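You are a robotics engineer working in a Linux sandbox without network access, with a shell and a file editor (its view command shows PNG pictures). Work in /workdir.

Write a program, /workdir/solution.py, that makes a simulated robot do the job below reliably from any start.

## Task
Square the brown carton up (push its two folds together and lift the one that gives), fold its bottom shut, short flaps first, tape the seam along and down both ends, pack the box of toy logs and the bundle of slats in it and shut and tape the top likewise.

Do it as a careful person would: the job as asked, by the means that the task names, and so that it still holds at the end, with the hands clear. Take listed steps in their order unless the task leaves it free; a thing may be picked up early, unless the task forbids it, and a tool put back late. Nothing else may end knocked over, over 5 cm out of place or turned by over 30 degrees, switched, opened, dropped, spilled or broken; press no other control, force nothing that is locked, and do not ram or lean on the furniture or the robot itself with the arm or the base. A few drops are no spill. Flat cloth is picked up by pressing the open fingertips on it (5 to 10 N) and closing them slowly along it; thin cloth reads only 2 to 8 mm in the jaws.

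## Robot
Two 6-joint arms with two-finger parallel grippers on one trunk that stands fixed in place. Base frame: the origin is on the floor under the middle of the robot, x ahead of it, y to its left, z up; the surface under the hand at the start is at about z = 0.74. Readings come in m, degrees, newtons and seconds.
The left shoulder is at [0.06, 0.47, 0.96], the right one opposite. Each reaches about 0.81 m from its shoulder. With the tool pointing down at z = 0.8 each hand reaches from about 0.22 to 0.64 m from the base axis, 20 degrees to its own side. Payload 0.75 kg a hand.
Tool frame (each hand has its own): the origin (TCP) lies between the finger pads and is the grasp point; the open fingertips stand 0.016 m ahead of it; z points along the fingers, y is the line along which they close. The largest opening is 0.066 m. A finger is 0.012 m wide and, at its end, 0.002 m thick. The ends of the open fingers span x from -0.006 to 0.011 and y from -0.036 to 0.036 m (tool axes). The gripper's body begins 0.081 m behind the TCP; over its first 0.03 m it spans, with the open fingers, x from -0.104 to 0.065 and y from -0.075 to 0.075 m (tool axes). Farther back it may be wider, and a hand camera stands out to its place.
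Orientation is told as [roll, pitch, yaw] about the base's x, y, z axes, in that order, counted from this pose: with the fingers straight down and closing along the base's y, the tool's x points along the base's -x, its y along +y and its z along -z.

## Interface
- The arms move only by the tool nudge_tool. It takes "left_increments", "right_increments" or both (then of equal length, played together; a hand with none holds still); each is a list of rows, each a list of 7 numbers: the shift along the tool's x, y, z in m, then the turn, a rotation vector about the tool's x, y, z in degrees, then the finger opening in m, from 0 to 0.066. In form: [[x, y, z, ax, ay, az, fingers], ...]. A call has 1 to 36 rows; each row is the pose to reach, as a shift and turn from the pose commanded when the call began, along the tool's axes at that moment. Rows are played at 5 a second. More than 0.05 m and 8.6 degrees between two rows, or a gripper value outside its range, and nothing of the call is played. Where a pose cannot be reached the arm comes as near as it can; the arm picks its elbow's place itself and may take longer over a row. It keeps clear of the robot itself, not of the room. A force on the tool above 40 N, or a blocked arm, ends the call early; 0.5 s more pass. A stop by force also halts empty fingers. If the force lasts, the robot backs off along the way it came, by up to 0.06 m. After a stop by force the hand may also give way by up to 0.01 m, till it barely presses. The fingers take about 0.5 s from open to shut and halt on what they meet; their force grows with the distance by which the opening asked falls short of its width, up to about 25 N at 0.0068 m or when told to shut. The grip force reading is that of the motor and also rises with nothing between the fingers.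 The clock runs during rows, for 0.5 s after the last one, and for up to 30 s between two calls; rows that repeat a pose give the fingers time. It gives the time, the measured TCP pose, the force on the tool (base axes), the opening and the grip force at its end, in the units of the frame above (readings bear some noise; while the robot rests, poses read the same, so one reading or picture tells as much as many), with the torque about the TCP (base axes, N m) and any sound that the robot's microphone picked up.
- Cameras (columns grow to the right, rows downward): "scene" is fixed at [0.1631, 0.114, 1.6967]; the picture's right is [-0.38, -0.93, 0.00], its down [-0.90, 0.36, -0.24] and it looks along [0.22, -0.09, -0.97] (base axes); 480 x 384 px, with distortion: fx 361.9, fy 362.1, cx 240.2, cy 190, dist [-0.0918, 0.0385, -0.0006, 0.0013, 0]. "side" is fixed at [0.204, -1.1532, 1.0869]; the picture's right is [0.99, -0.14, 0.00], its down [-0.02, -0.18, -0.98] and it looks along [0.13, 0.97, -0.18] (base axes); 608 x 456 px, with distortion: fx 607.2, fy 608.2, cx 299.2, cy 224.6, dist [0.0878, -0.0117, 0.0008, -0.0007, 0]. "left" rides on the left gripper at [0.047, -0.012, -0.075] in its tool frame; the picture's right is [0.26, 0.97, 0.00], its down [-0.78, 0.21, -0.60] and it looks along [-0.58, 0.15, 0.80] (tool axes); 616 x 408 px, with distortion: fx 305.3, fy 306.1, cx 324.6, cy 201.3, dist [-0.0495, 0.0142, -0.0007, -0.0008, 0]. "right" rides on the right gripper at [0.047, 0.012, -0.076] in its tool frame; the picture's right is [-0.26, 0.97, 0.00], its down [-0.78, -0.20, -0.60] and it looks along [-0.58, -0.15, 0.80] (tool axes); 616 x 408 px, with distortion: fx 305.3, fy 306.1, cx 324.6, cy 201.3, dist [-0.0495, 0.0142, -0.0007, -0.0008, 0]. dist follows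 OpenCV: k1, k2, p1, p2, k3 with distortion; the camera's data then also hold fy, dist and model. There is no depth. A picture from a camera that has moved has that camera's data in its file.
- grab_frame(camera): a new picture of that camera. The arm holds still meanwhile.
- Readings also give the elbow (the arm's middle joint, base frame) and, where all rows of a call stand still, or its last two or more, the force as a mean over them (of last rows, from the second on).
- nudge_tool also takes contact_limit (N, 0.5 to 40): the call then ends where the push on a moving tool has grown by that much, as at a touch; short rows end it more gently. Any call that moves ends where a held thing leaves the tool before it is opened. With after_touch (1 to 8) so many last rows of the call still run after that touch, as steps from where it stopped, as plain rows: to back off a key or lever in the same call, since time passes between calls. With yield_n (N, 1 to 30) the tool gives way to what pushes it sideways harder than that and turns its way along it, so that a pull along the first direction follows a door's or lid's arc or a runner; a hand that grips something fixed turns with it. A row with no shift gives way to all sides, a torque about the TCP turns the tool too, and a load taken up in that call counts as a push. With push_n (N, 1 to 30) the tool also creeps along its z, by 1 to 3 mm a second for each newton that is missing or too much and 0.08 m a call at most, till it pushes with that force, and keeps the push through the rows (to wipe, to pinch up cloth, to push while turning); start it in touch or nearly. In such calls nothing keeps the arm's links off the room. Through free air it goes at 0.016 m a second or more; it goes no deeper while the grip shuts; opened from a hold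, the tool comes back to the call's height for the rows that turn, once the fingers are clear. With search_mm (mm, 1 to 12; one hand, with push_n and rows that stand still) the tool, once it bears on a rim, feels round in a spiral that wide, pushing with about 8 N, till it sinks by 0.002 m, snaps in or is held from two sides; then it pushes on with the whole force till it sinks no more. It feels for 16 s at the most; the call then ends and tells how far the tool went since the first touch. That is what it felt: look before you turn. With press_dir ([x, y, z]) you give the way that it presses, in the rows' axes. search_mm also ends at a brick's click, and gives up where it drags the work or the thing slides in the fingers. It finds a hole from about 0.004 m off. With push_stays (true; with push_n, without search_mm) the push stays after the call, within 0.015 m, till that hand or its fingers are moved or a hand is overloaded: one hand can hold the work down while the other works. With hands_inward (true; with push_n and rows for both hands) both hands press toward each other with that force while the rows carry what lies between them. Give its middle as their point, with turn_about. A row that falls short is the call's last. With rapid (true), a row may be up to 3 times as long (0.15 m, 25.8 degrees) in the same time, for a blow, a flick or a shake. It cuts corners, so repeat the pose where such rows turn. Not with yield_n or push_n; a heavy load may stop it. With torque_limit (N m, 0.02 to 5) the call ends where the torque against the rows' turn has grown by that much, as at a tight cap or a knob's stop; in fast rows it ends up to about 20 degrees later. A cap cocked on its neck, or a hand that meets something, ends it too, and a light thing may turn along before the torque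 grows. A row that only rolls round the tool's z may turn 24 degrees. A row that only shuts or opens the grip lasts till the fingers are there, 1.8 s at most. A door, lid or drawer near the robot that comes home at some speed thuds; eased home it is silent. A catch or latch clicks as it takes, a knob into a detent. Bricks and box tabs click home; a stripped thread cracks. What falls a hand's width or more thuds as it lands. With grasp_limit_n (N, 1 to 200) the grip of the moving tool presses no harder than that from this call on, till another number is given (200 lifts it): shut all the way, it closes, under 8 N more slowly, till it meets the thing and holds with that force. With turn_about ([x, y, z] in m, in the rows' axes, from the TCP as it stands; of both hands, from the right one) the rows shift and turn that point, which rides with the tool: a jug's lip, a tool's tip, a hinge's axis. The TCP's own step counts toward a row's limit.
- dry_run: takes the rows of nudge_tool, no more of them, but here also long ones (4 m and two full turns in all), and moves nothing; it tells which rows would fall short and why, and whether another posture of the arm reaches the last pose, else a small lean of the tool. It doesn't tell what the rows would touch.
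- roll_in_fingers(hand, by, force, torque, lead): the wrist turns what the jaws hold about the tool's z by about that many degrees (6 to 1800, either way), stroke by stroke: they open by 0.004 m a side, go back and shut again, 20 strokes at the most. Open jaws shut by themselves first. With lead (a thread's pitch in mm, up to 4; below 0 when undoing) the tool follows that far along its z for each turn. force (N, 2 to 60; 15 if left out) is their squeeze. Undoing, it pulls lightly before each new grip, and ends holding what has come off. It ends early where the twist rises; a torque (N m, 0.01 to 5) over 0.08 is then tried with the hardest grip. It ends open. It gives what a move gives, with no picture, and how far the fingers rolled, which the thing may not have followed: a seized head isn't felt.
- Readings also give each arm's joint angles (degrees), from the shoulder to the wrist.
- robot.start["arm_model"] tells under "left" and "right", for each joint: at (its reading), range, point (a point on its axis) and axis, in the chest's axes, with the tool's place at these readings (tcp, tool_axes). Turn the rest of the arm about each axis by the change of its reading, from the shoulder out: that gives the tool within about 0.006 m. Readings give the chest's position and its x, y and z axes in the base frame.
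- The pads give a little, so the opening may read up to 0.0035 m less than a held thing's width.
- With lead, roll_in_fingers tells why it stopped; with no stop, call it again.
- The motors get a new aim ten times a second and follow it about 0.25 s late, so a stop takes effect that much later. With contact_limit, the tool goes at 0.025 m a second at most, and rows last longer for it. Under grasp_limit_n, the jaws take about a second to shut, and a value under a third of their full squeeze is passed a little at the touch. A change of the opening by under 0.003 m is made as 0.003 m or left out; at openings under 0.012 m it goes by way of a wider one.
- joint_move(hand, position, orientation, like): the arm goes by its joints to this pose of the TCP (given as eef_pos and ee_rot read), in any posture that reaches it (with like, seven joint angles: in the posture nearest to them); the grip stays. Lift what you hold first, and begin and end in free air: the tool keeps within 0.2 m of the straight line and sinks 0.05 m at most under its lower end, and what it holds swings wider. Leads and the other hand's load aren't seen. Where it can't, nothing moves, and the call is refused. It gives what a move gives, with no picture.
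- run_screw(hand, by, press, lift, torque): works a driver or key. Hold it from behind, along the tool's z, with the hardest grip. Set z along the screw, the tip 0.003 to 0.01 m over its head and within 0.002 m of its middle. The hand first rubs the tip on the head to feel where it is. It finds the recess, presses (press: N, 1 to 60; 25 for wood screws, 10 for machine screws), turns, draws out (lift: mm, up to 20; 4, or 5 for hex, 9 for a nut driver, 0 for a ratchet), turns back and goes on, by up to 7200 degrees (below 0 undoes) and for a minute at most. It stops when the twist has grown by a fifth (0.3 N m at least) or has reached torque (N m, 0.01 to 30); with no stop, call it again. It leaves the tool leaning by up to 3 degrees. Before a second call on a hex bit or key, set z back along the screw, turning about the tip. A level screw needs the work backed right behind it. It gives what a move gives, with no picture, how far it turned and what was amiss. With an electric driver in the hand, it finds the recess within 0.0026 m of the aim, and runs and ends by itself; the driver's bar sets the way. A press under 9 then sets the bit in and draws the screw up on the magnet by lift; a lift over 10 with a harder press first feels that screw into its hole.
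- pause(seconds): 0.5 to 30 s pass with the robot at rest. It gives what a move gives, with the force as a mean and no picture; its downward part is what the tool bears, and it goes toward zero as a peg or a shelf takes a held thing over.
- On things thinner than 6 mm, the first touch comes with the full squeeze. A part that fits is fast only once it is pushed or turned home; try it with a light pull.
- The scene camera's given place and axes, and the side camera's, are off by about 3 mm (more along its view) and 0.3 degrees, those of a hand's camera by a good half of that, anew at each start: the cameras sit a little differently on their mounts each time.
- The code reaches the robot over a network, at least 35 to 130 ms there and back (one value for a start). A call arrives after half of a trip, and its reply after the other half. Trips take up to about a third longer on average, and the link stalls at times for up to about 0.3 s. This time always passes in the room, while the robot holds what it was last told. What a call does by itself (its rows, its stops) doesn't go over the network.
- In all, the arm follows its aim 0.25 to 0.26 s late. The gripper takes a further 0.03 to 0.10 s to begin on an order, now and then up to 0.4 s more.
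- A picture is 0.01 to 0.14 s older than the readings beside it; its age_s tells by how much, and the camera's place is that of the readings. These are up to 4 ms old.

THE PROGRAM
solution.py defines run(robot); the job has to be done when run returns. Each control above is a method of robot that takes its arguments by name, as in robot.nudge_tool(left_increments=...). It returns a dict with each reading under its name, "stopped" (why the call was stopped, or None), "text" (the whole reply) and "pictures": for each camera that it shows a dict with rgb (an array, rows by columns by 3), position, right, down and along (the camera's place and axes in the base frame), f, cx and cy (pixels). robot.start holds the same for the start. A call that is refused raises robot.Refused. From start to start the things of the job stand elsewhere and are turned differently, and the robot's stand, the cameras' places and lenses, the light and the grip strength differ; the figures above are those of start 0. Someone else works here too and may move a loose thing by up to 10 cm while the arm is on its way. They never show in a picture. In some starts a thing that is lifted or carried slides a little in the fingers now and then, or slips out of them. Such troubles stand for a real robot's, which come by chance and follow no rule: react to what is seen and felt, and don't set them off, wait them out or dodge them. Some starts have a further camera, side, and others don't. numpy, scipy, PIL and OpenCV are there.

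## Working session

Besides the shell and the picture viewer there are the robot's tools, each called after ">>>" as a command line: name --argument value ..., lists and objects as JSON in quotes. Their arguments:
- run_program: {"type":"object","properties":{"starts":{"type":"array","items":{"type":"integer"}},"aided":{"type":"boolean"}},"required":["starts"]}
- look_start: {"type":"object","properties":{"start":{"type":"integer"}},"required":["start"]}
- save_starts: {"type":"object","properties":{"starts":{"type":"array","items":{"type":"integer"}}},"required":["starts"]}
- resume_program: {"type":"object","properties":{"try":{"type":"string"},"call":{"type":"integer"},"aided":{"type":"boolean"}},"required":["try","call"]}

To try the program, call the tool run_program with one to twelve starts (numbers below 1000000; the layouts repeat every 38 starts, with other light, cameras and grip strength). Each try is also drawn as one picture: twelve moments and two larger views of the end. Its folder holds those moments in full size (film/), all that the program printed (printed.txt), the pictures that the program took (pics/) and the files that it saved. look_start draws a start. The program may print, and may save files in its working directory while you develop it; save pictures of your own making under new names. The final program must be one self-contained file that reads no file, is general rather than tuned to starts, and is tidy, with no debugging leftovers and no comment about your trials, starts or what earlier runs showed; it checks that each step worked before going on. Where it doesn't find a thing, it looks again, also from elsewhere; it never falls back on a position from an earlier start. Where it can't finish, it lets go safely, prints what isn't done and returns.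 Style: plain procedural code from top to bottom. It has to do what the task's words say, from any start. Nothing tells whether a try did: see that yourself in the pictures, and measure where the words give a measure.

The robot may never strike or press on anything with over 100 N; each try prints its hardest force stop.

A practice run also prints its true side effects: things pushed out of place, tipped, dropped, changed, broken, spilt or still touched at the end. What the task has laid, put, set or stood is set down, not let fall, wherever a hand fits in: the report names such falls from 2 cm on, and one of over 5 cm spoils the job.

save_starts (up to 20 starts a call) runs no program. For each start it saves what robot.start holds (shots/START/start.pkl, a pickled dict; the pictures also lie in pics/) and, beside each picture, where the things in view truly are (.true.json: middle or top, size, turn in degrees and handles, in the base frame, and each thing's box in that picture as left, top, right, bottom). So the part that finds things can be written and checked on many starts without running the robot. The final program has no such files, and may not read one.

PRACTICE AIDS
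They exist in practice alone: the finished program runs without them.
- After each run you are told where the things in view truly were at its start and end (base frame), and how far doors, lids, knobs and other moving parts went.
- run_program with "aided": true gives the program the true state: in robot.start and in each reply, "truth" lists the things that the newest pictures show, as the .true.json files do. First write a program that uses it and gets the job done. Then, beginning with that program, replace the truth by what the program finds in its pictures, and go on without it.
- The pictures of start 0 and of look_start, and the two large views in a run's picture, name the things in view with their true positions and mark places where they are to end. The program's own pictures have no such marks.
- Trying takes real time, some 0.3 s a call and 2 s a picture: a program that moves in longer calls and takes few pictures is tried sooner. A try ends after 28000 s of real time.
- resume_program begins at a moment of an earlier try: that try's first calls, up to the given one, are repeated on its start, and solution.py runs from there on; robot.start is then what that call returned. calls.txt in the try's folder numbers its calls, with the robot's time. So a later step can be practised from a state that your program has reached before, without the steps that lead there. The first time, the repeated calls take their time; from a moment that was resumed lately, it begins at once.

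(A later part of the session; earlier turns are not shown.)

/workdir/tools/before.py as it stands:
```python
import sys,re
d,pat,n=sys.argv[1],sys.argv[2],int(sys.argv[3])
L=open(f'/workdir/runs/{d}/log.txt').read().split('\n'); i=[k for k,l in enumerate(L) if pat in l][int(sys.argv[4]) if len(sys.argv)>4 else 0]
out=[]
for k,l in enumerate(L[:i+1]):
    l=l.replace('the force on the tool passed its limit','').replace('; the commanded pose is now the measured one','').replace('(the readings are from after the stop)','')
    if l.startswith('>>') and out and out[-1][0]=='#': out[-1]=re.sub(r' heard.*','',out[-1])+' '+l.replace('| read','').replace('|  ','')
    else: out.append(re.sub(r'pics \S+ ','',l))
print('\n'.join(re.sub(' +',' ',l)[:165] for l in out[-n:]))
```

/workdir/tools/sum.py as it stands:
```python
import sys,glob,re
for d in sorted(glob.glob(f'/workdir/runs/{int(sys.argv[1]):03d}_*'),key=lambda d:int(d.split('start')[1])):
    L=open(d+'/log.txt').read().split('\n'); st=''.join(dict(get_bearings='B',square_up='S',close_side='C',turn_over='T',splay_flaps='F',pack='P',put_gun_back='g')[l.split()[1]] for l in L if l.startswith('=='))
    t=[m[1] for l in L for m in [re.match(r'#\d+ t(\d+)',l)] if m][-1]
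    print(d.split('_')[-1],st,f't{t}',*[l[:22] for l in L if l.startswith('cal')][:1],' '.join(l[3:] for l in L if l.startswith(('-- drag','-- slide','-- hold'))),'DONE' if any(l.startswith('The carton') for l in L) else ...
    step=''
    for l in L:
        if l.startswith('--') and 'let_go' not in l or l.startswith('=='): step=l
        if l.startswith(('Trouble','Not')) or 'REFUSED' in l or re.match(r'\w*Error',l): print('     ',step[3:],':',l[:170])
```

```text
truly, parts that move: brown carton left bottom flap turns from 90 (shut) to 0 (open) degrees: 0 at the start, 0 to 125.7 on the way, 89.7 at the end; brown carton back bottom flap turns from 90 (shut) to 0 (open) degrees: 0 at the start, 0 to 90.3 on the way, 90 at the end; brown carton right bottom flap turns from 90 (shut) to 0 (open) degrees: -0 at the start, -0 to 117.9 on the way, 89.7 at the end; brown carton front bottom flap turns from 90 (shut) to 0 (open) degrees: 0 at the start, 0 to 90.4 on the way, 90 at the end; brown carton left wall turns from 90 (shut) to 0 (open) degrees: 2 at the start, 2 to 135.1 on the way, 90.7 at the end; brown carton back wall turns from 90 (shut) to 0 (open) degrees: 178 at the start, 45 to 178 on the way, 89.3 at the end; brown carton left top flap turns from 90 (shut) to 0 (open) degrees: 0 at the start, 0 to 96.9 on the way, 89.9 at the end; brown carton back top flap turns from 90 (shut) to 0 (open) degrees: 0 at the start, -39.2 to 90.4 on the way, 89.9 at the end

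start 31: the program ran to its end; ended at 958 s after 516 calls; force stops 0; side effects: none; picture: runs/102_start31/film.png
truly, at the start (base frame, m): brown carton middle [0.437, -0.06, 0.742], turned -90.0 degrees; box of toy logs middle [0.367, 0.13, 0.761], turned 0.0 degrees; brown carton inside top [0.397, -0.06, 0.813], turned -90.0 degrees; bundle of slats middle [0.522, 0.156, 0.755], turned 6.0 degrees; brown carton back bottom flap middle [0.356, -0.2, 0.751], turned to 0.0 degrees (shut 90.0, open 0.0); brown carton front bottom flap middle [0.356, -0.06, 0.742], turned to 0.0 degrees (shut 90.0, open 0.0); brown carton left bottom flap middle [0.36, -0.025, 0.748], turned to 0.0 degrees (shut 90.0, open 0.0); brown carton right bottom flap middle [0.36, -0.235, 0.744], turned to -0.0 degrees (shut 90.0, open 0.0); brown carton back wall middle [0.437, -0.2, 0.751], turned to 178.0 degrees (shut 90.0, open 0.0); brown carton left wall middle [0.437, -0.025, 0.748], turned to 2.0 degrees (shut 90.0, open 0.0); brown carton right wall middle [0.437, -0.235, 0.744], turned to 2.0 degrees (shut 90.0, open 0.0); brown carton back top flap middle [0.518, -0.2, 0.751], turned to 0.0 degrees (shut 90.0, open 0.0); brown carton front top flap middle [0.518, -0.06, 0.742], turned to 0.0 degrees (shut 90.0, open 0.0); brown carton left top flap middle [0.514, -0.025, 0.748], turned to 0.0 degrees (shut 90.0, open 0.0); brown carton right top flap middle [0.514, -0.235, 0.744], turned to -0.0 degrees (shut 90.0, open 0.0); red tape gun middle [0.456, -0.415, 0.769], turned 0.0 degrees
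truly, at the end (base frame, m): brown carton middle [0.408, -0.1, 0.787], turned -45.0 degrees; box of toy logs middle [0.37, -0.165, 0.768], turned -46.0 degrees; brown carton inside top [0.358, -0.151, 0.748], turned -45.0 degrees; bundle of slats middle [0.37, -0.167, 0.804], turned -45.0 degrees; brown carton right top flap middle [0.408, -0.2, 0.829], turned to 89.9 degrees (shut 90.0, open 0.0); red tape gun middle [0.46, -0.423, 0.769], turned -3.0 degrees; brown carton right wall middle [0.433, -0.226, 0.787], turned to 90.6 degrees (shut 90.0, open 0.0); brown carton back top flap middle [0.331, -0.176, 0.833], turned to 89.9 degrees (shut 90.0, open 0.0); brown carton front top flap middle [0.383, -0.125, 0.833], turned to 90.3 degrees (shut 90.0, open 0.0); brown carton back wall middle [0.306, -0.201, 0.787], turned to 89.4 degrees (shut 90.0, open 0.0)
truly, parts that move: brown carton back bottom flap turns from 90 (shut) to 0 (open) degrees: 0 at the start, 0 to 90.3 on the way, 90 at the end; brown carton front bottom flap turns from 90 (shut) to 0 (open) degrees: 0 at the start, 0 to 90.4 on the way, 90 at the end; brown carton left bottom flap turns from 90 (shut) to 0 (open) degrees: 0 at the start, 0 to 125.5 on the way, 89.7 at the end; brown carton right bottom flap turns from 90 (shut) to 0 (open) degrees: -0 at the start, -0 to 114.7 on the way, 89.7 at the end; brown carton back wall turns from 90 (shut) to 0 (open) degrees: 178 at the start, 45 to 178 on the way, 89.4 at the end; brown carton left wall turns from 90 (shut) to 0 (open) degrees: 2 at the start, 2 to 135.1 on the way, 90.6 at the end; brown carton right wall turns from 90 (shut) to 0 (open) degrees: 2 at the start, 2 to 135.1 on the way, 90.6 at the end; brown carton back top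 flap turns from 90 (shut) to 0 (open) degrees: 0 at the start, -38.1 to 90.4 on the way, 89.9 at the end

start 33: the program ran to its end; ended at 762 s after 377 calls; force stops 0; side effects: none; picture: runs/102_start33/film.png
truly, at the start (base frame, m): brown carton middle [0.422, -0.094, 0.742], turned -111.0 degrees; box of toy logs middle [0.444, 0.103, 0.761], turned 157.0 degrees; brown carton inside top [0.385, -0.08, 0.813], turned -111.0 degrees; bundle of slats middle [0.643, 0.16, 0.755], turned 32.0 degrees; brown carton back bottom flap middle [0.296, -0.195, 0.751], turned to 0.0 degrees (shut 90.0, open 0.0); brown carton back wall middle [0.371, -0.225, 0.751], turned to 178.0 degrees (shut 90.0, open 0.0); brown carton right bottom flap middle [0.286, -0.23, 0.744], turned to -0.0 degrees (shut 90.0, open 0.0); brown carton front bottom flap middle [0.346, -0.065, 0.742], turned to 0.0 degrees (shut 90.0, open 0.0); brown carton left bottom flap middle [0.362, -0.034, 0.748], turned to 0.0 degrees (shut 90.0, open 0.0); brown carton left wall middle [0.434, -0.061, 0.748], turned to 2.0 degrees (shut 90.0, open 0.0); brown carton back top flap middle [0.447, -0.254, 0.751], turned to 0.0 degrees (shut 90.0, open 0.0); brown carton front top flap middle [0.498, -0.124, 0.742], turned to 0.0 degrees (shut 90.0, open 0.0); brown carton left top flap middle [0.507, -0.089, 0.748], turned to 0.0 degrees (shut 90.0, open 0.0); red tape gun middle [0.443, -0.438, 0.769], turned -6.0 degrees
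truly, at the end (base frame, m): brown carton middle [0.411, -0.103, 0.787], turned -46.0 degrees; box of toy logs middle [0.369, -0.166, 0.768], turned 134.0 degrees; brown carton inside top [0.359, -0.153, 0.748], turned -46.0 degrees; bundle of slats middle [0.369, -0.165, 0.804], turned -46.0 degrees; brown carton right top flap middle [0.408, -0.203, 0.829], turned to 89.9 degrees (shut 90.0, open 0.0); red tape gun middle [0.434, -0.433, 0.769], turned -6.0 degrees; brown carton right wall middle [0.433, -0.229, 0.787], turned to 90.9 degrees (shut 90.0, open 0.0); brown carton back top flap middle [0.332, -0.177, 0.833], turned to 90.0 degrees (shut 90.0, open 0.0); brown carton front top flap middle [0.385, -0.128, 0.833], turned to 90.2 degrees (shut 90.0, open 0.0); brown carton back wall middle [0.306, -0.201, 0.787], turned to 89.1 degrees (shut 90.0, open 0.0)
truly, parts that move: brown carton back bottom flap turns from 90 (shut) to 0 (open) degrees: 0 at the start, 0 to 90.3 on the way, 90 at the end; brown carton back wall turns from 90 (shut) to 0 (open) degrees: 178 at the start, 45 to 178 on the way, 89.1 at the end; brown carton right bottom flap turns from 90 (shut) to 0 (open) degrees: -0 at the start, -0 to 118.5 on the way, 89.7 at the end; brown carton front bottom flap turns from 90 (shut) to 0 (open) degrees: 0 at the start, 0 to 90.4 on the way, 90 at the end; brown carton left bottom flap turns from 90 (shut) to 0 (open) degrees: 0 at the start, 0 to 125.6 on the way, 89.7 at the end; brown carton left wall turns from 90 (shut) to 0 (open) degrees: 2 at the start, 2 to 135.1 on the way, 90.9 at the end; brown carton back top flap turns from 90 (shut) to 0 (open) degrees: 0 at the start, -40.6 to 90.4 on the way, 90 at the end; brown carton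 front top flap turns from 90 (shut) to 0 (open) degrees: 0 at the start, -38.9 to 90.3 on the way, 90.2 at the end
```

```bash
cd /workdir && python3 tools/sum.py 102 | uniq -c | cut -c1-150 | awk '!seen[$0]++'
```

```text
      1 start21 BSSSCCgTTFFPPPPCCCg t760 cal 0.14 36 work [ 362 slide DONE
      1 start22 BSSSSCCCCCCgTTFFPPPPCCCg t1107 cal 0.16 36 work [ 362 drag_flat slide hold_flaps slide hold_flaps slide DONE
      1       take_gun : Trouble with the tape gun: stopped in row 8 (right hand): the held thing left the tool; the commanded pose is now the measure
      2       tape_seam : Trouble: the roller has got stuck
      1 start23 BSSSSCCgTTFFPPPPPPPPPPPPPP t682 cal 0.15 36 work [ 362 drag_flat FAIL
     12       pack bundle of slats 50 : Trouble: the bundle of slats has been moved
      1       pack bundle of slats 50 : Not done: packing the slats, shutting and taping its top, putting the tape gun back
      1 start24 BSSSSSSCCgTTFFPPPPCCCCCCCCCCCC t963 cal 0.16 36 work [ 362 drag_flat slide slide slide slide slide slide slide slide slide slide slide
      2       carry : Trouble: the carton has been moved
      1       fold_long_flaps : Trouble: stopped in row 18 (right hand): the force on the tool passed its limit at 45 N (the readings are from after t
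      3       carry : Trouble: the left arm falls short
      1       carry : Not done: shutting and taping its top, putting the tape gun back
      1 start25 BSSSSCCgTTFFPPPPCCCCCCCCCCCC t889 cal 0.14 36 work [ 362 drag_flat slide slide slide FAIL
      1       fold_long_flaps : Trouble: stopped in row 13 (right hand): the force on the tool passed its limit at 44 N (the readings are from after t
      7       fold_short_flaps : Trouble: the carton has been moved
      1       fold_long_flaps : Trouble: stopped in row 13 (right hand): the force on the tool passed its limit at 42 N (the readings are from after t
      2       carry : Trouble: the left arm falls short
      1 start26 BSSSSCCgTTFFPPPPCCCg t749 cal 0.14 36 work [ 362 drag_flat slide DONE
      1 start27 BSSSCCCCCCCCCCCC t466 cal 0.15 36 work [ 362 hold_flaps FAIL
      1       tape_seam : Trouble: stopped in row 17 (right hand): the held thing left the tool; the commanded pose is now the measured one
      4       close_side 162 : Trouble: the tape gun isn't to be seen as it should be
      1       take_gun : Trouble: the tape gun can't be picked up
      6       close_side 162 : Trouble: the tape gun isn't to be seen as it should be
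      1       close_side 162 : Not done: shutting and taping its bottom, putting the tape gun down, turning the carton over, spreading its top flaps, 
      1 start28 BSSSSCCgTTFFPPPPPCCCg t850 cal 0.16 36 work [ 362 drag_flat drag_goods slide DONE
      1 start29 BSSSSCCgTTFFPPPPCCCg t748 cal 0.13 36 work [ 362 drag_flat slide DONE
      1 start30 BSSSSCCgTTFFPPPPCCCg t759 cal 0.14 36 work [ 362 drag_flat slide DONE
      1 start31 BSSSSSSSSSCCgTTFFPPPPCCCg t957 cal 0.14 36 work [ 362 drag_flat slide DONE
      4       open_tube : Trouble: a fingertip has ridden over its fold
      1       open_tube : Trouble: the folds of the carton don't give
      1 start33 BSSSCCgTTFFPPPPPCCCg t761 cal 0.14 36 work [ 362 drag_goods slide DONE
```

```bash
cd /workdir && python3 tools/before.py 102_start23 "slats has been moved" 16 | cut -c1-200; echo; python3 tools/before.py 102_start24 "stopped in row 18" 22 | cut -c1-200; sed -n '/stopped in row 18/,$p' runs/102_start24/log.txt | grep -E "FIND|Trouble|--|==|short" | cut -c1-220 | head -60
```

```text
#234 t459 | l [339 -62 959] e[-1 0 -3] a0.4 F[-6 11 -3] w50.4
#235 t463 | l [361 -111 814] e[-1 0 -3] a0.3 F[2 -2 2] w50.4
#236 t464 | l [362 -113 797] e[0 -2 8] a0.6 F[1 0 8] w50.4
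#237 t469 | l [306 10 971] e[0 0 0] a0.4 F[4 -9 0] w65.9
== pack box of toy logs 8
#238 t472 | l [360 270 1181] e[0 0 1] a0.3 F[-7 4 -9] w65.9
 FIND carton92 [80/2/0 85/1/6 88/2/6] 2.0s -> [354 -94] y115 w90 f[-15 -14 0] || bt=-16 ft=-15 logs[ 367 -113 768 -64 0]
 INSIDE logs [77. 58. 37.] True
== pack bundle of slats 50
 FIND carton92 [80/2/0 85/1/6 88/2/6] 1.9s -> [354 -94] y115 w90 f[-15 -14 0] || bt=-16 ft=-15
 INSIDE slats [0. 0. 0.] False
 FIND slats [62/0/0 47/0/0 48/3/0] -> [503 196] y15 err[-2 -3] -0.4
#242 t480 | l [463 220 970] e[0 0 1] a0.2 F[-6 6 -2] w65.9
#243 t482 | l [447 181 866] e[-1 0 -1] a0.2 F[2 -1 3] w65.9
 FIND slats [51/0/0 23/0/0] -> None
Trouble: the bundle of slats has been moved

#299 t589 | l [363 268 1174] e[3 -2 -6] a0.9 F[2 -2 -2] w65.7
#300 t591 | r [461 -389 1151] e[1 1 1] a0.4 F[0 1 -5] w65.5
 FIND carton92 [78/1/0 85/3/3 82/1/2] 1.3s -> [ 358 -149] y136 w89 f[-19 -17 -1] err[ 3 12] 1.2 || bt=-18 ft=-16 | C[ 354 -161 787] y135 logs[ 363 -171 768 -44 0] sl
 SHUT 1.64 303 True
-- is_taped
#304 t596 | l [203 -1 939] e[0 -1 0] a0.2 F[-1 8 0] w65.7
#305 t598 | l [202 0 858] e[0 0 -2] a0.2 F[0 -1 3] w65.7
#307 t599 | l [199 -1 941] e[-3 -1 1] a0.6 F[0 -1 -5] w65.7
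 CLOSEUP 92 left 306 [0. 0. 0. 0.55 0.86]
 IS_TAPED False
#308 t602 | l [359 268 1178] e[-1 -2 -2] a0.3 F[-6 4 -7] w65.7
 FIND gun [81/2/0 25/3/0 52/0/0] -> [ 371 -413] y2 err[10 11] 1.7
-- fold_short_flaps
#312 t605 | l [255 -52 956] e[0 -1 1] a0.3 F[-2 8 0] w56.6
#313 t607 | r [461 -247 955] e[0 1 0] a0.4 F[-12 -4 -3] w57.5
#317 t609 | l [255 -52 899] e[-1 0 0] a0.6 F[0 -1 3] w56.6 | r [459 -247 899] e[-1 0 0] a0.3 F[2 1 2] w57.5
#318 t614 | l [297 -89 849] e[2 -1 3] a0.5 F[2 -6 13] w56.6 | r [420 -207 850] e[-1 3 4] a0.5 F[-10 -1 16] w57.5
#319 t617 | l [256 -51 899] e[0 0 0] a0.2 F[2 -9 -4] w56.6 | r [459 -246 900] e[0 0 1] a0.2 F[-13 -2 0] w57.5
-- fold_long_flaps
#320 t620 | l [339 -45 879] e[0 0 0] a0.4 F[-3 7 2] w63.6 | r [377 -254 878] e[0 -1 0] a0.1 F[5 1 2] w65.7
#321 t622 | l [337 -57 862] e[2 -2 10] a3.1 F[-3 11 27] w64.5 | r [380 -239 863] e[0 4 10] a3.7 F[-14 -5 32] w63.7
#322 t627 | l [317 -79 864] e[0 0 1] a0.1 F[-2 2 4] w51.6 | r [396 -220 863] e[0 0 0] a0.1 F[3 0 7] w51.2 stopped in row 18 (right hand): at 45 N 
Trouble: stopped in row 18 (right hand): the force on the tool passed its limit at 45 N (the readings are from after the stop); the commanded pose is now the measured one
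-- let_go
== close_side 92
  FIND carton92 pics 328-330 [84/1/7 91/4/15 72/1/0] 1.3s -> [ 376 -227] y148 w88 f[33 46 85] err[ 7 12] 1.6 || bt=27 ft=25 lt=88 rt=88 | C[ 368 -239  787] y146 logs[ 380 -234  768  -32    0] slats[ 397 -199  800  -34   
-- is_taped
-- slide
-- carry
Trouble: the carton has been moved
-- let_go
== close_side 92
  FIND carton92 pics 345-347 [85/1/7 90/5/10 71/1/0] 1.5s -> [ 376 -228] y147 w88 f[30 46 88] err[ 7 11] 1.1 || bt=27 ft=25 lt=88 rt=88 | C[ 368 -239  787] y146
-- is_taped
-- slide
-- carry
Trouble: the carton has been moved
-- let_go
== close_side 92
  FIND carton92 pics 362-364 [83/2/8 89/3/6 70/3/0] 1.7s -> [ 374 -230] y145 w86 f[19 21 54] err[5 9] -1.0 || bt=27 ft=25 lt=88 rt=88 | C[ 368 -239  787] y146
-- is_taped
-- slide
-- carry
#375 t714 | l [257 -140 846] e[-1 0 -1] a0.1 F[1 -1 1] w0.0 | r [493 -313 833] e[0 0 0] a0.1 F[4 0 3] w66.0 left hand out of reach, approached as far as the arm can: row 6 (row 6: the arm would meet the robot's body; sho
Trouble: the left arm falls short
-- let_go
== close_side 92
  FIND carton92 pics 382-384 [84/1/7 89/4/7 70/2/0] 1.7s -> [ 374 -230] y146 w89 f[16 22 54] err[6 9] -0.3 || bt=27 ft=25 lt=88 rt=88 | C[ 368 -239  787] y146
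-- is_taped
-- slide
-- carry
#403 t751 | l [257 -141 845] e[-1 0 1] a0.1 F[0 1 3] w0.0 | r [495 -312 835] e[0 0 0] a0.1 F[4 0 3] w66.0 left hand out of reach, approached as far as the arm can: row 6 (row 6: the arm would meet the robot's body; short
Trouble: the left arm falls short
-- let_go
== close_side 92
  FIND carton92 pics 410-412 [84/2/8 87/5/6 70/2/0] 1.9s -> [ 375 -229] y146 w88 f[15 22 48] err[ 7 10] 0.3 || bt=27 ft=25 lt=88 rt=88 | C[ 368 -239  787] y146
-- is_taped
-- slide
-- carry
#431 t789 | l [257 -142 847] e[0 0 0] a0.1 F[0 -1 2] w0.0 | r [496 -309 835] e[0 0 0] a0.1 F[4 0 3] w66.0 left hand out of reach, approached as far as the arm can: row 6 (row 6: the arm would meet the robot's body; short
Trouble: the left arm falls short
-- let_go
== close_side 92
  FIND carton92 pics 438-440 [84/2/8 90/5/17 72/1/0] 2.0s -> [ 376 -227] y148 w87 f[33 51 85] err[ 7 12] 1.7 || bt=27 ft=25 lt=88 rt=88 lw=92 | C[ 368 -239  787] y146
-- is_taped
-- slide
-- carry
Trouble: the carton has been moved
-- let_go
== close_side 92
  FIND carton92 pics 464-466 [85/1/8 90/5/11 71/1/0] 2.0s -> [ 377 -228] y148 w88 f[31 50 90] err[ 8 11] 1.6 || bt=27 ft=25 lt=88 rt=88 | C[ 368 -239  787] y146
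-- is_taped
-- slide
-- carry
Trouble: the carton has been moved
-- let_go
== close_side 92
  FIND carton92 pics 481-483 [85/1/7 91/4/10 72/1/0] 1.9s -> [ 376 -229] y148 w87 f[30 46 87] err[ 7 10] 1.7 || bt=27 ft=25 lt=88 rt=88 | C[ 368 -239  787] y146
-- is_taped
-- slide
-- carry
#494 t882 | l [256 -143 845] e[-1 0 0] a0.1 F[1 1 3] w0.0 | r [501 -307 834] e[0 0 0] a0.1 F[3 0 3] w66.0 left hand out of reach, approached as far as the arm can: row 6 (row 6: the arm would meet the robot's body; short
```

```bash
cd /workdir && python3 tools/before.py 102_start25 "stopped in row 13" 8 | cut -c1-200; sed -n '/stopped in row 13/,$p' runs/102_start25/log.txt | grep -E "FIND|Trouble|^--|short" | grep -v "let_go\|is_taped\|FIND gun" | cut -c1-190 | head -50; echo; python3 tools/before.py 102_start27 "held thing left" 26 | cut -c1-200;  sed -n '/held thing left/,$p' runs/102_start27/log.txt | grep -E "FIND|Trouble|^--|short" | cut -c1-200 | head -24
```

```text
#288 t562 | r [457 -248 956] e[-2 1 1] a0.1 F[-10 -4 -1] w55.4
#292 t564 | l [254 -53 899] e[0 0 0] a0.2 F[0 -2 4] w56.9 | r [458 -247 901] e[0 0 2] a0.3 F[1 1 2] w55.4
#293 t568 | l [293 -90 845] e[0 -1 -1] a0.4 F[2 -7 11] w56.9 | r [417 -208 848] e[-2 3 2] a0.4 F[-10 -2 12] w55.4
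#294 t571 | l [255 -53 899] e[0 -1 0] a0.3 F[2 -10 -3] w56.9 | r [457 -247 899] e[-1 0 0] a0.2 F[-13 -2 0] w55.4
-- fold_long_flaps
#295 t573 | l [337 -44 879] e[0 2 0] a0.2 F[-4 9 2] w64.0 | r [374 -254 878] e[-1 -1 -1] a0.3 F[5 2 0] w66.0
#296 t576 | l [336 -57 859] e[2 -1 6] a2.9 F[-3 13 26] w64.5 | r [378 -241 860] e[-1 3 8] a3.2 F[-10 -4 30] w64.2
#297 t579 | l [327 -72 864] e[0 0 0] a0.1 F[-1 0 5] w61.9 | r [386 -227 865] e[0 0 0] a0.1 F[5 -1 6] w62.1 stopped in row 13 (right hand): at 44 N 
Trouble: stopped in row 13 (right hand): the force on the tool passed its limit at 44 N (the readings are from after the stop); the commanded pose is now the measured one
  FIND carton92 pics 302-304 [78/10/0 86/3/4 73/2/2] 1.4s -> [ 346 -155] y140 w89 f[8 5 1] err[-5  4] -1.3 || bt=17 ft=7 rt=86 | C[ 351 -158  787] y142 logs[ 364 -169  768  -39    0] slats[ 
-- fold_short_flaps
Trouble: the carton has been moved
  FIND carton92 pics 322-324 [79/9/0 87/2/3 73/2/3] 1.3s -> [ 346 -156] y140 w88 f[10  4  1] err[-5  3] -1.1 || bt=17 ft=7 rt=86 | C[ 351 -158  787] y142
-- fold_short_flaps
Trouble: the carton has been moved
  FIND carton92 pics 342-344 [79/9/0 86/3/4 71/2/3] 1.3s -> [ 345 -156] y141 w88 f[9 3 1] err[-6  3] -0.3 || bt=17 ft=7 rt=86 | C[ 351 -158  787] y142
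-- fold_short_flaps
Trouble: the carton has been moved
  FIND carton92 pics 362-364 [78/10/0 87/3/3 73/2/3] 1.4s -> [ 347 -156] y140 w89 f[8 5 1] err[-4  3] -1.2 || bt=17 ft=7 rt=86 | C[ 351 -158  787] y142
-- fold_short_flaps
Trouble: the carton has been moved
  FIND carton92 pics 374-376 [79/9/0 87/2/3 71/2/3] 1.8s -> [ 345 -156] y141 w88 f[10  3  1] err[-6  2] -0.5 || bt=17 ft=7 rt=86 | C[ 351 -158  787] y142
-- fold_short_flaps
Trouble: the carton has been moved
  FIND carton92 pics 395-397 [78/9/0 87/3/4 74/1/5] 1.7s -> [ 346 -154] y141 w90 f[9 6 2] err[-5  4] -0.1 || bt=17 ft=7 rt=86 | C[ 351 -158  787] y142
-- fold_short_flaps
Trouble: the carton has been moved
  FIND carton92 pics 415-417 [78/9/0 86/3/3 73/2/4] 1.9s -> [ 345 -156] y141 w86 f[10  4  1] err[-6  3] -0.0 || bt=17 ft=7 rt=86 | C[ 351 -158  787] y142
-- fold_short_flaps
Trouble: the carton has been moved
  FIND carton92 pics 435-437 [78/10/0 85/3/3 73/2/3] 1.7s -> [ 345 -155] y141 w87 f[ 9  5 -1] err[-6  4] -0.6 || bt=17 ft=7 lt=87 rt=86 | C[ 351 -158  787] y142
-- fold_short_flaps
-- fold_long_flaps
Trouble: stopped in row 13 (right hand): the force on the tool passed its limit at 42 N (the readings are from after the stop); the commanded pose is now the measured one
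  FIND carton92 pics 461-463 [88/1/0 89/1/5 72/1/7] 1.9s -> [ 332 -162] y142 w87 f[11  9 54] err[-6  3] -0.6 || bt=19 ft=10 rt=87 | C[ 338 -165  787] y142 logs[ 351 -175  768  -38    0] slat
-- slide
-- carry
#474 t843 | l [221 -67 845] e[0 0 -1] a0.1 F[1 -3 3] w0.0 | r [446 -252 832] e[0 0 0] a0.1 F[2 0 4] w65.8 left hand out of reach, approached as far as the arm can: row 6 (row 6: the arm woul
Trouble: the left arm falls short
  FIND carton92 pics 482-484 [88/1/0 89/1/5 74/1/8] 1.9s -> [ 332 -163] y142 w88 f[11  9 52] err[-6  2] -0.3 || bt=19 ft=10 lt=88 rt=87 | C[ 338 -165  787] y142
-- slide
-- carry
#503 t881 | l [219 -67 845] e[-1 0 0] a0.1 F[2 -3 3] w0.0 | r [445 -253 835] e[0 0 0] a0.0 F[4 0 3] w65.8 left hand out of reach, approached as far as the arm can: row 6 (row 6: the arm woul
Trouble: the left arm falls short

#86 t157 | l [345 -48 949] e[0 -1 0] a0.2 F[-4 9 -1] w65.9 | r [384 -256 948] e[0 0 -1] a0.3 F[10 2 -1] w65.9
#87 t159 | l [341 -60 923] e[0 -2 0] a2.9 F[-2 8 22] w64.8 | r [385 -244 921] e[-2 2 -2] a2.1 F[-6 -2 19] w65.1
#88 t164 | l [327 -77 921] e[5 1 -5] a0.4 F[8 -8 25] w48.8 | r [399 -221 919] e[-7 5 -7] a2.1 F[-11 1 17] w50.3
#89 t168 | r [410 -246 927] e[-3 -2 -4] a1.1 F[7 1 2] w65.9
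#90 t169 | r [412 -244 907] e[-1 -1 -3] a1.0 F[5 1 19] w65.9
#91 t173 | l [319 -60 928] e[3 0 -4] a0.1 F[-4 9 2] w65.9
#92 t174 | l [317 -61 909] e[1 0 -1] a0.5 F[-5 12 15] w65.9
#93 t181 | l [327 -99 971] e[1 -1 2] a0.4 F[-4 9 -1] w65.9
#94 t183 | l [323 -105 922] e[2 2 0] a0.8 F[-2 5 24] w65.9
#95 t186 | r [485 -309 1000] e[0 0 1] a0.3 F[-12 -1 -3] w65.9
#96 t189 | r [460 -391 1151] e[0 -1 1] a0.3 F[1 2 -5] w65.9
 FIND carton162 [61/0/0 94/0/5] 1.4s -> [ 362 -146] y138 w89 f[88 89 91] err[-3 1] 0.6 || bt=2 ft=1 lw=88 | C[ 364 -147 856] y137
 SHUT 0.99 98 True
-- take_gun
#99 t192 | r [459 -392 1153] e[-1 -2 3] a0.4 F[9 2 4] w65.9
#100 t194 | r [478 -471 1165] e[0 -1 0] a0.3 F[9 0 6] w65.9
#101 t201 | r [478 -472 1165] e[-1 -2 -1] a0.3 F[9 0 6] w65.9
#102 t203 | r [379 -459 939] e[-1 0 1] a0.5 F[0 0 5] w65.9
 FIND gun [71/1/1 83/2/0] -> [ 349 -481] y14 err[-1 0] 0.6
#105 t205 | r [377 -461 938] e[-2 0 0] a0.2 F[2 -1 1] w65.9
#106 t208 | r [385 -472 760] e[1 1 2] a0.4 F[-3 0 6] w65.9
#107 t210 | r [386 -472 759] e[2 1 1] a0.6 F[-6 2 4] w21.8
#108 t215 | r [378 -462 1038] e[-1 -1 0] a0.4 F[2 -1 -10] w21.8
-- tape_seam
#109 t217 | r [478 -470 1164] e[0 0 -2] a0.4 F[-8 0 -11] w21.8
#110 t222 | r [480 -469 1165] e[0 0 0] a0.1 F[-2 1 -1] w0.0 heard: thud stopped in row 17 (right hand): the held thing left the tool
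Trouble: stopped in row 17 (right hand): the held thing left the tool; the commanded pose is now the measured one
-- let_go
  FIND carton162 pics 116-118 [93/1/0 88/0/8 91/0/2] 1.6s -> [ 359 -141] y139 w89 f[55 55 90] err[-2  1] 0.3 || bb=53 fb=53 lb=88 rb=88 ft=1 | C[ 360 -142  856] y139 gun[ 537 -423  827   77   90]
  FIND gun pics 116-118 [59/9/5 21/1/7 0/16/0] -> None
  FIND gun pics 121-123 [0/0/0 0/0/0 0/0/0] -> None
  FIND gun pics 126-128 [25/3/10 5/0/2 24/4/9] -> None
Trouble: the tape gun isn't to be seen as it should be
-- let_go
  FIND carton162 pics 133-135 [93/1/0 88/0/8 90/0/3] 1.7s -> [ 359 -141] y139 w89 f[55 54 90] err[-2  1] 0.4 || bb=53 fb=53 lb=88 rb=88 ft=1 | C[ 360 -142  856] y139
  FIND gun pics 133-135 [59/10/5 23/0/8 0/18/0] -> None
  FIND gun pics 138-140 [0/0/0 0/0/0 0/0/0] -> None
  FIND gun pics 143-145 [26/4/11 4/0/1 24/5/10] -> None
Trouble: the tape gun isn't to be seen as it should be
-- let_go
  FIND carton162 pics 150-152 [93/1/0 88/1/8 90/0/2] 1.6s -> [ 359 -141] y139 w89 f[54 54 90] err[-2  1] 0.4 || bb=53 fb=53 lb=88 rb=88 ft=1 | C[ 360 -142  856] y139
  FIND gun pics 150-152 [58/10/5 22/0/7 0/16/0] -> None
  FIND gun pics 155-157 [0/0/0 0/0/0 0/0/0] -> None
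  FIND gun pics 160-162 [26/3/10 6/0/1 24/5/10] -> None
Trouble: the tape gun isn't to be seen as it should be
-- let_go
  FIND carton162 pics 167-169 [92/1/0 88/1/8 91/0/2] 1.6s -> [ 359 -140] y139 w89 f[54 55 90] err[-1  2] -0.0 || bb=53 fb=53 lb=88 rb=88 ft=1 | C[ 360 -142  856] y139
  FIND gun pics 167-169 [59/10/5 23/0/7 0/16/0] -> None
  FIND gun pics 172-174 [0/0/0 0/0/0 0/0/0] -> None
  FIND gun pics 177-179 [26/4/11 5/0/1 24/4/10] -> None
```

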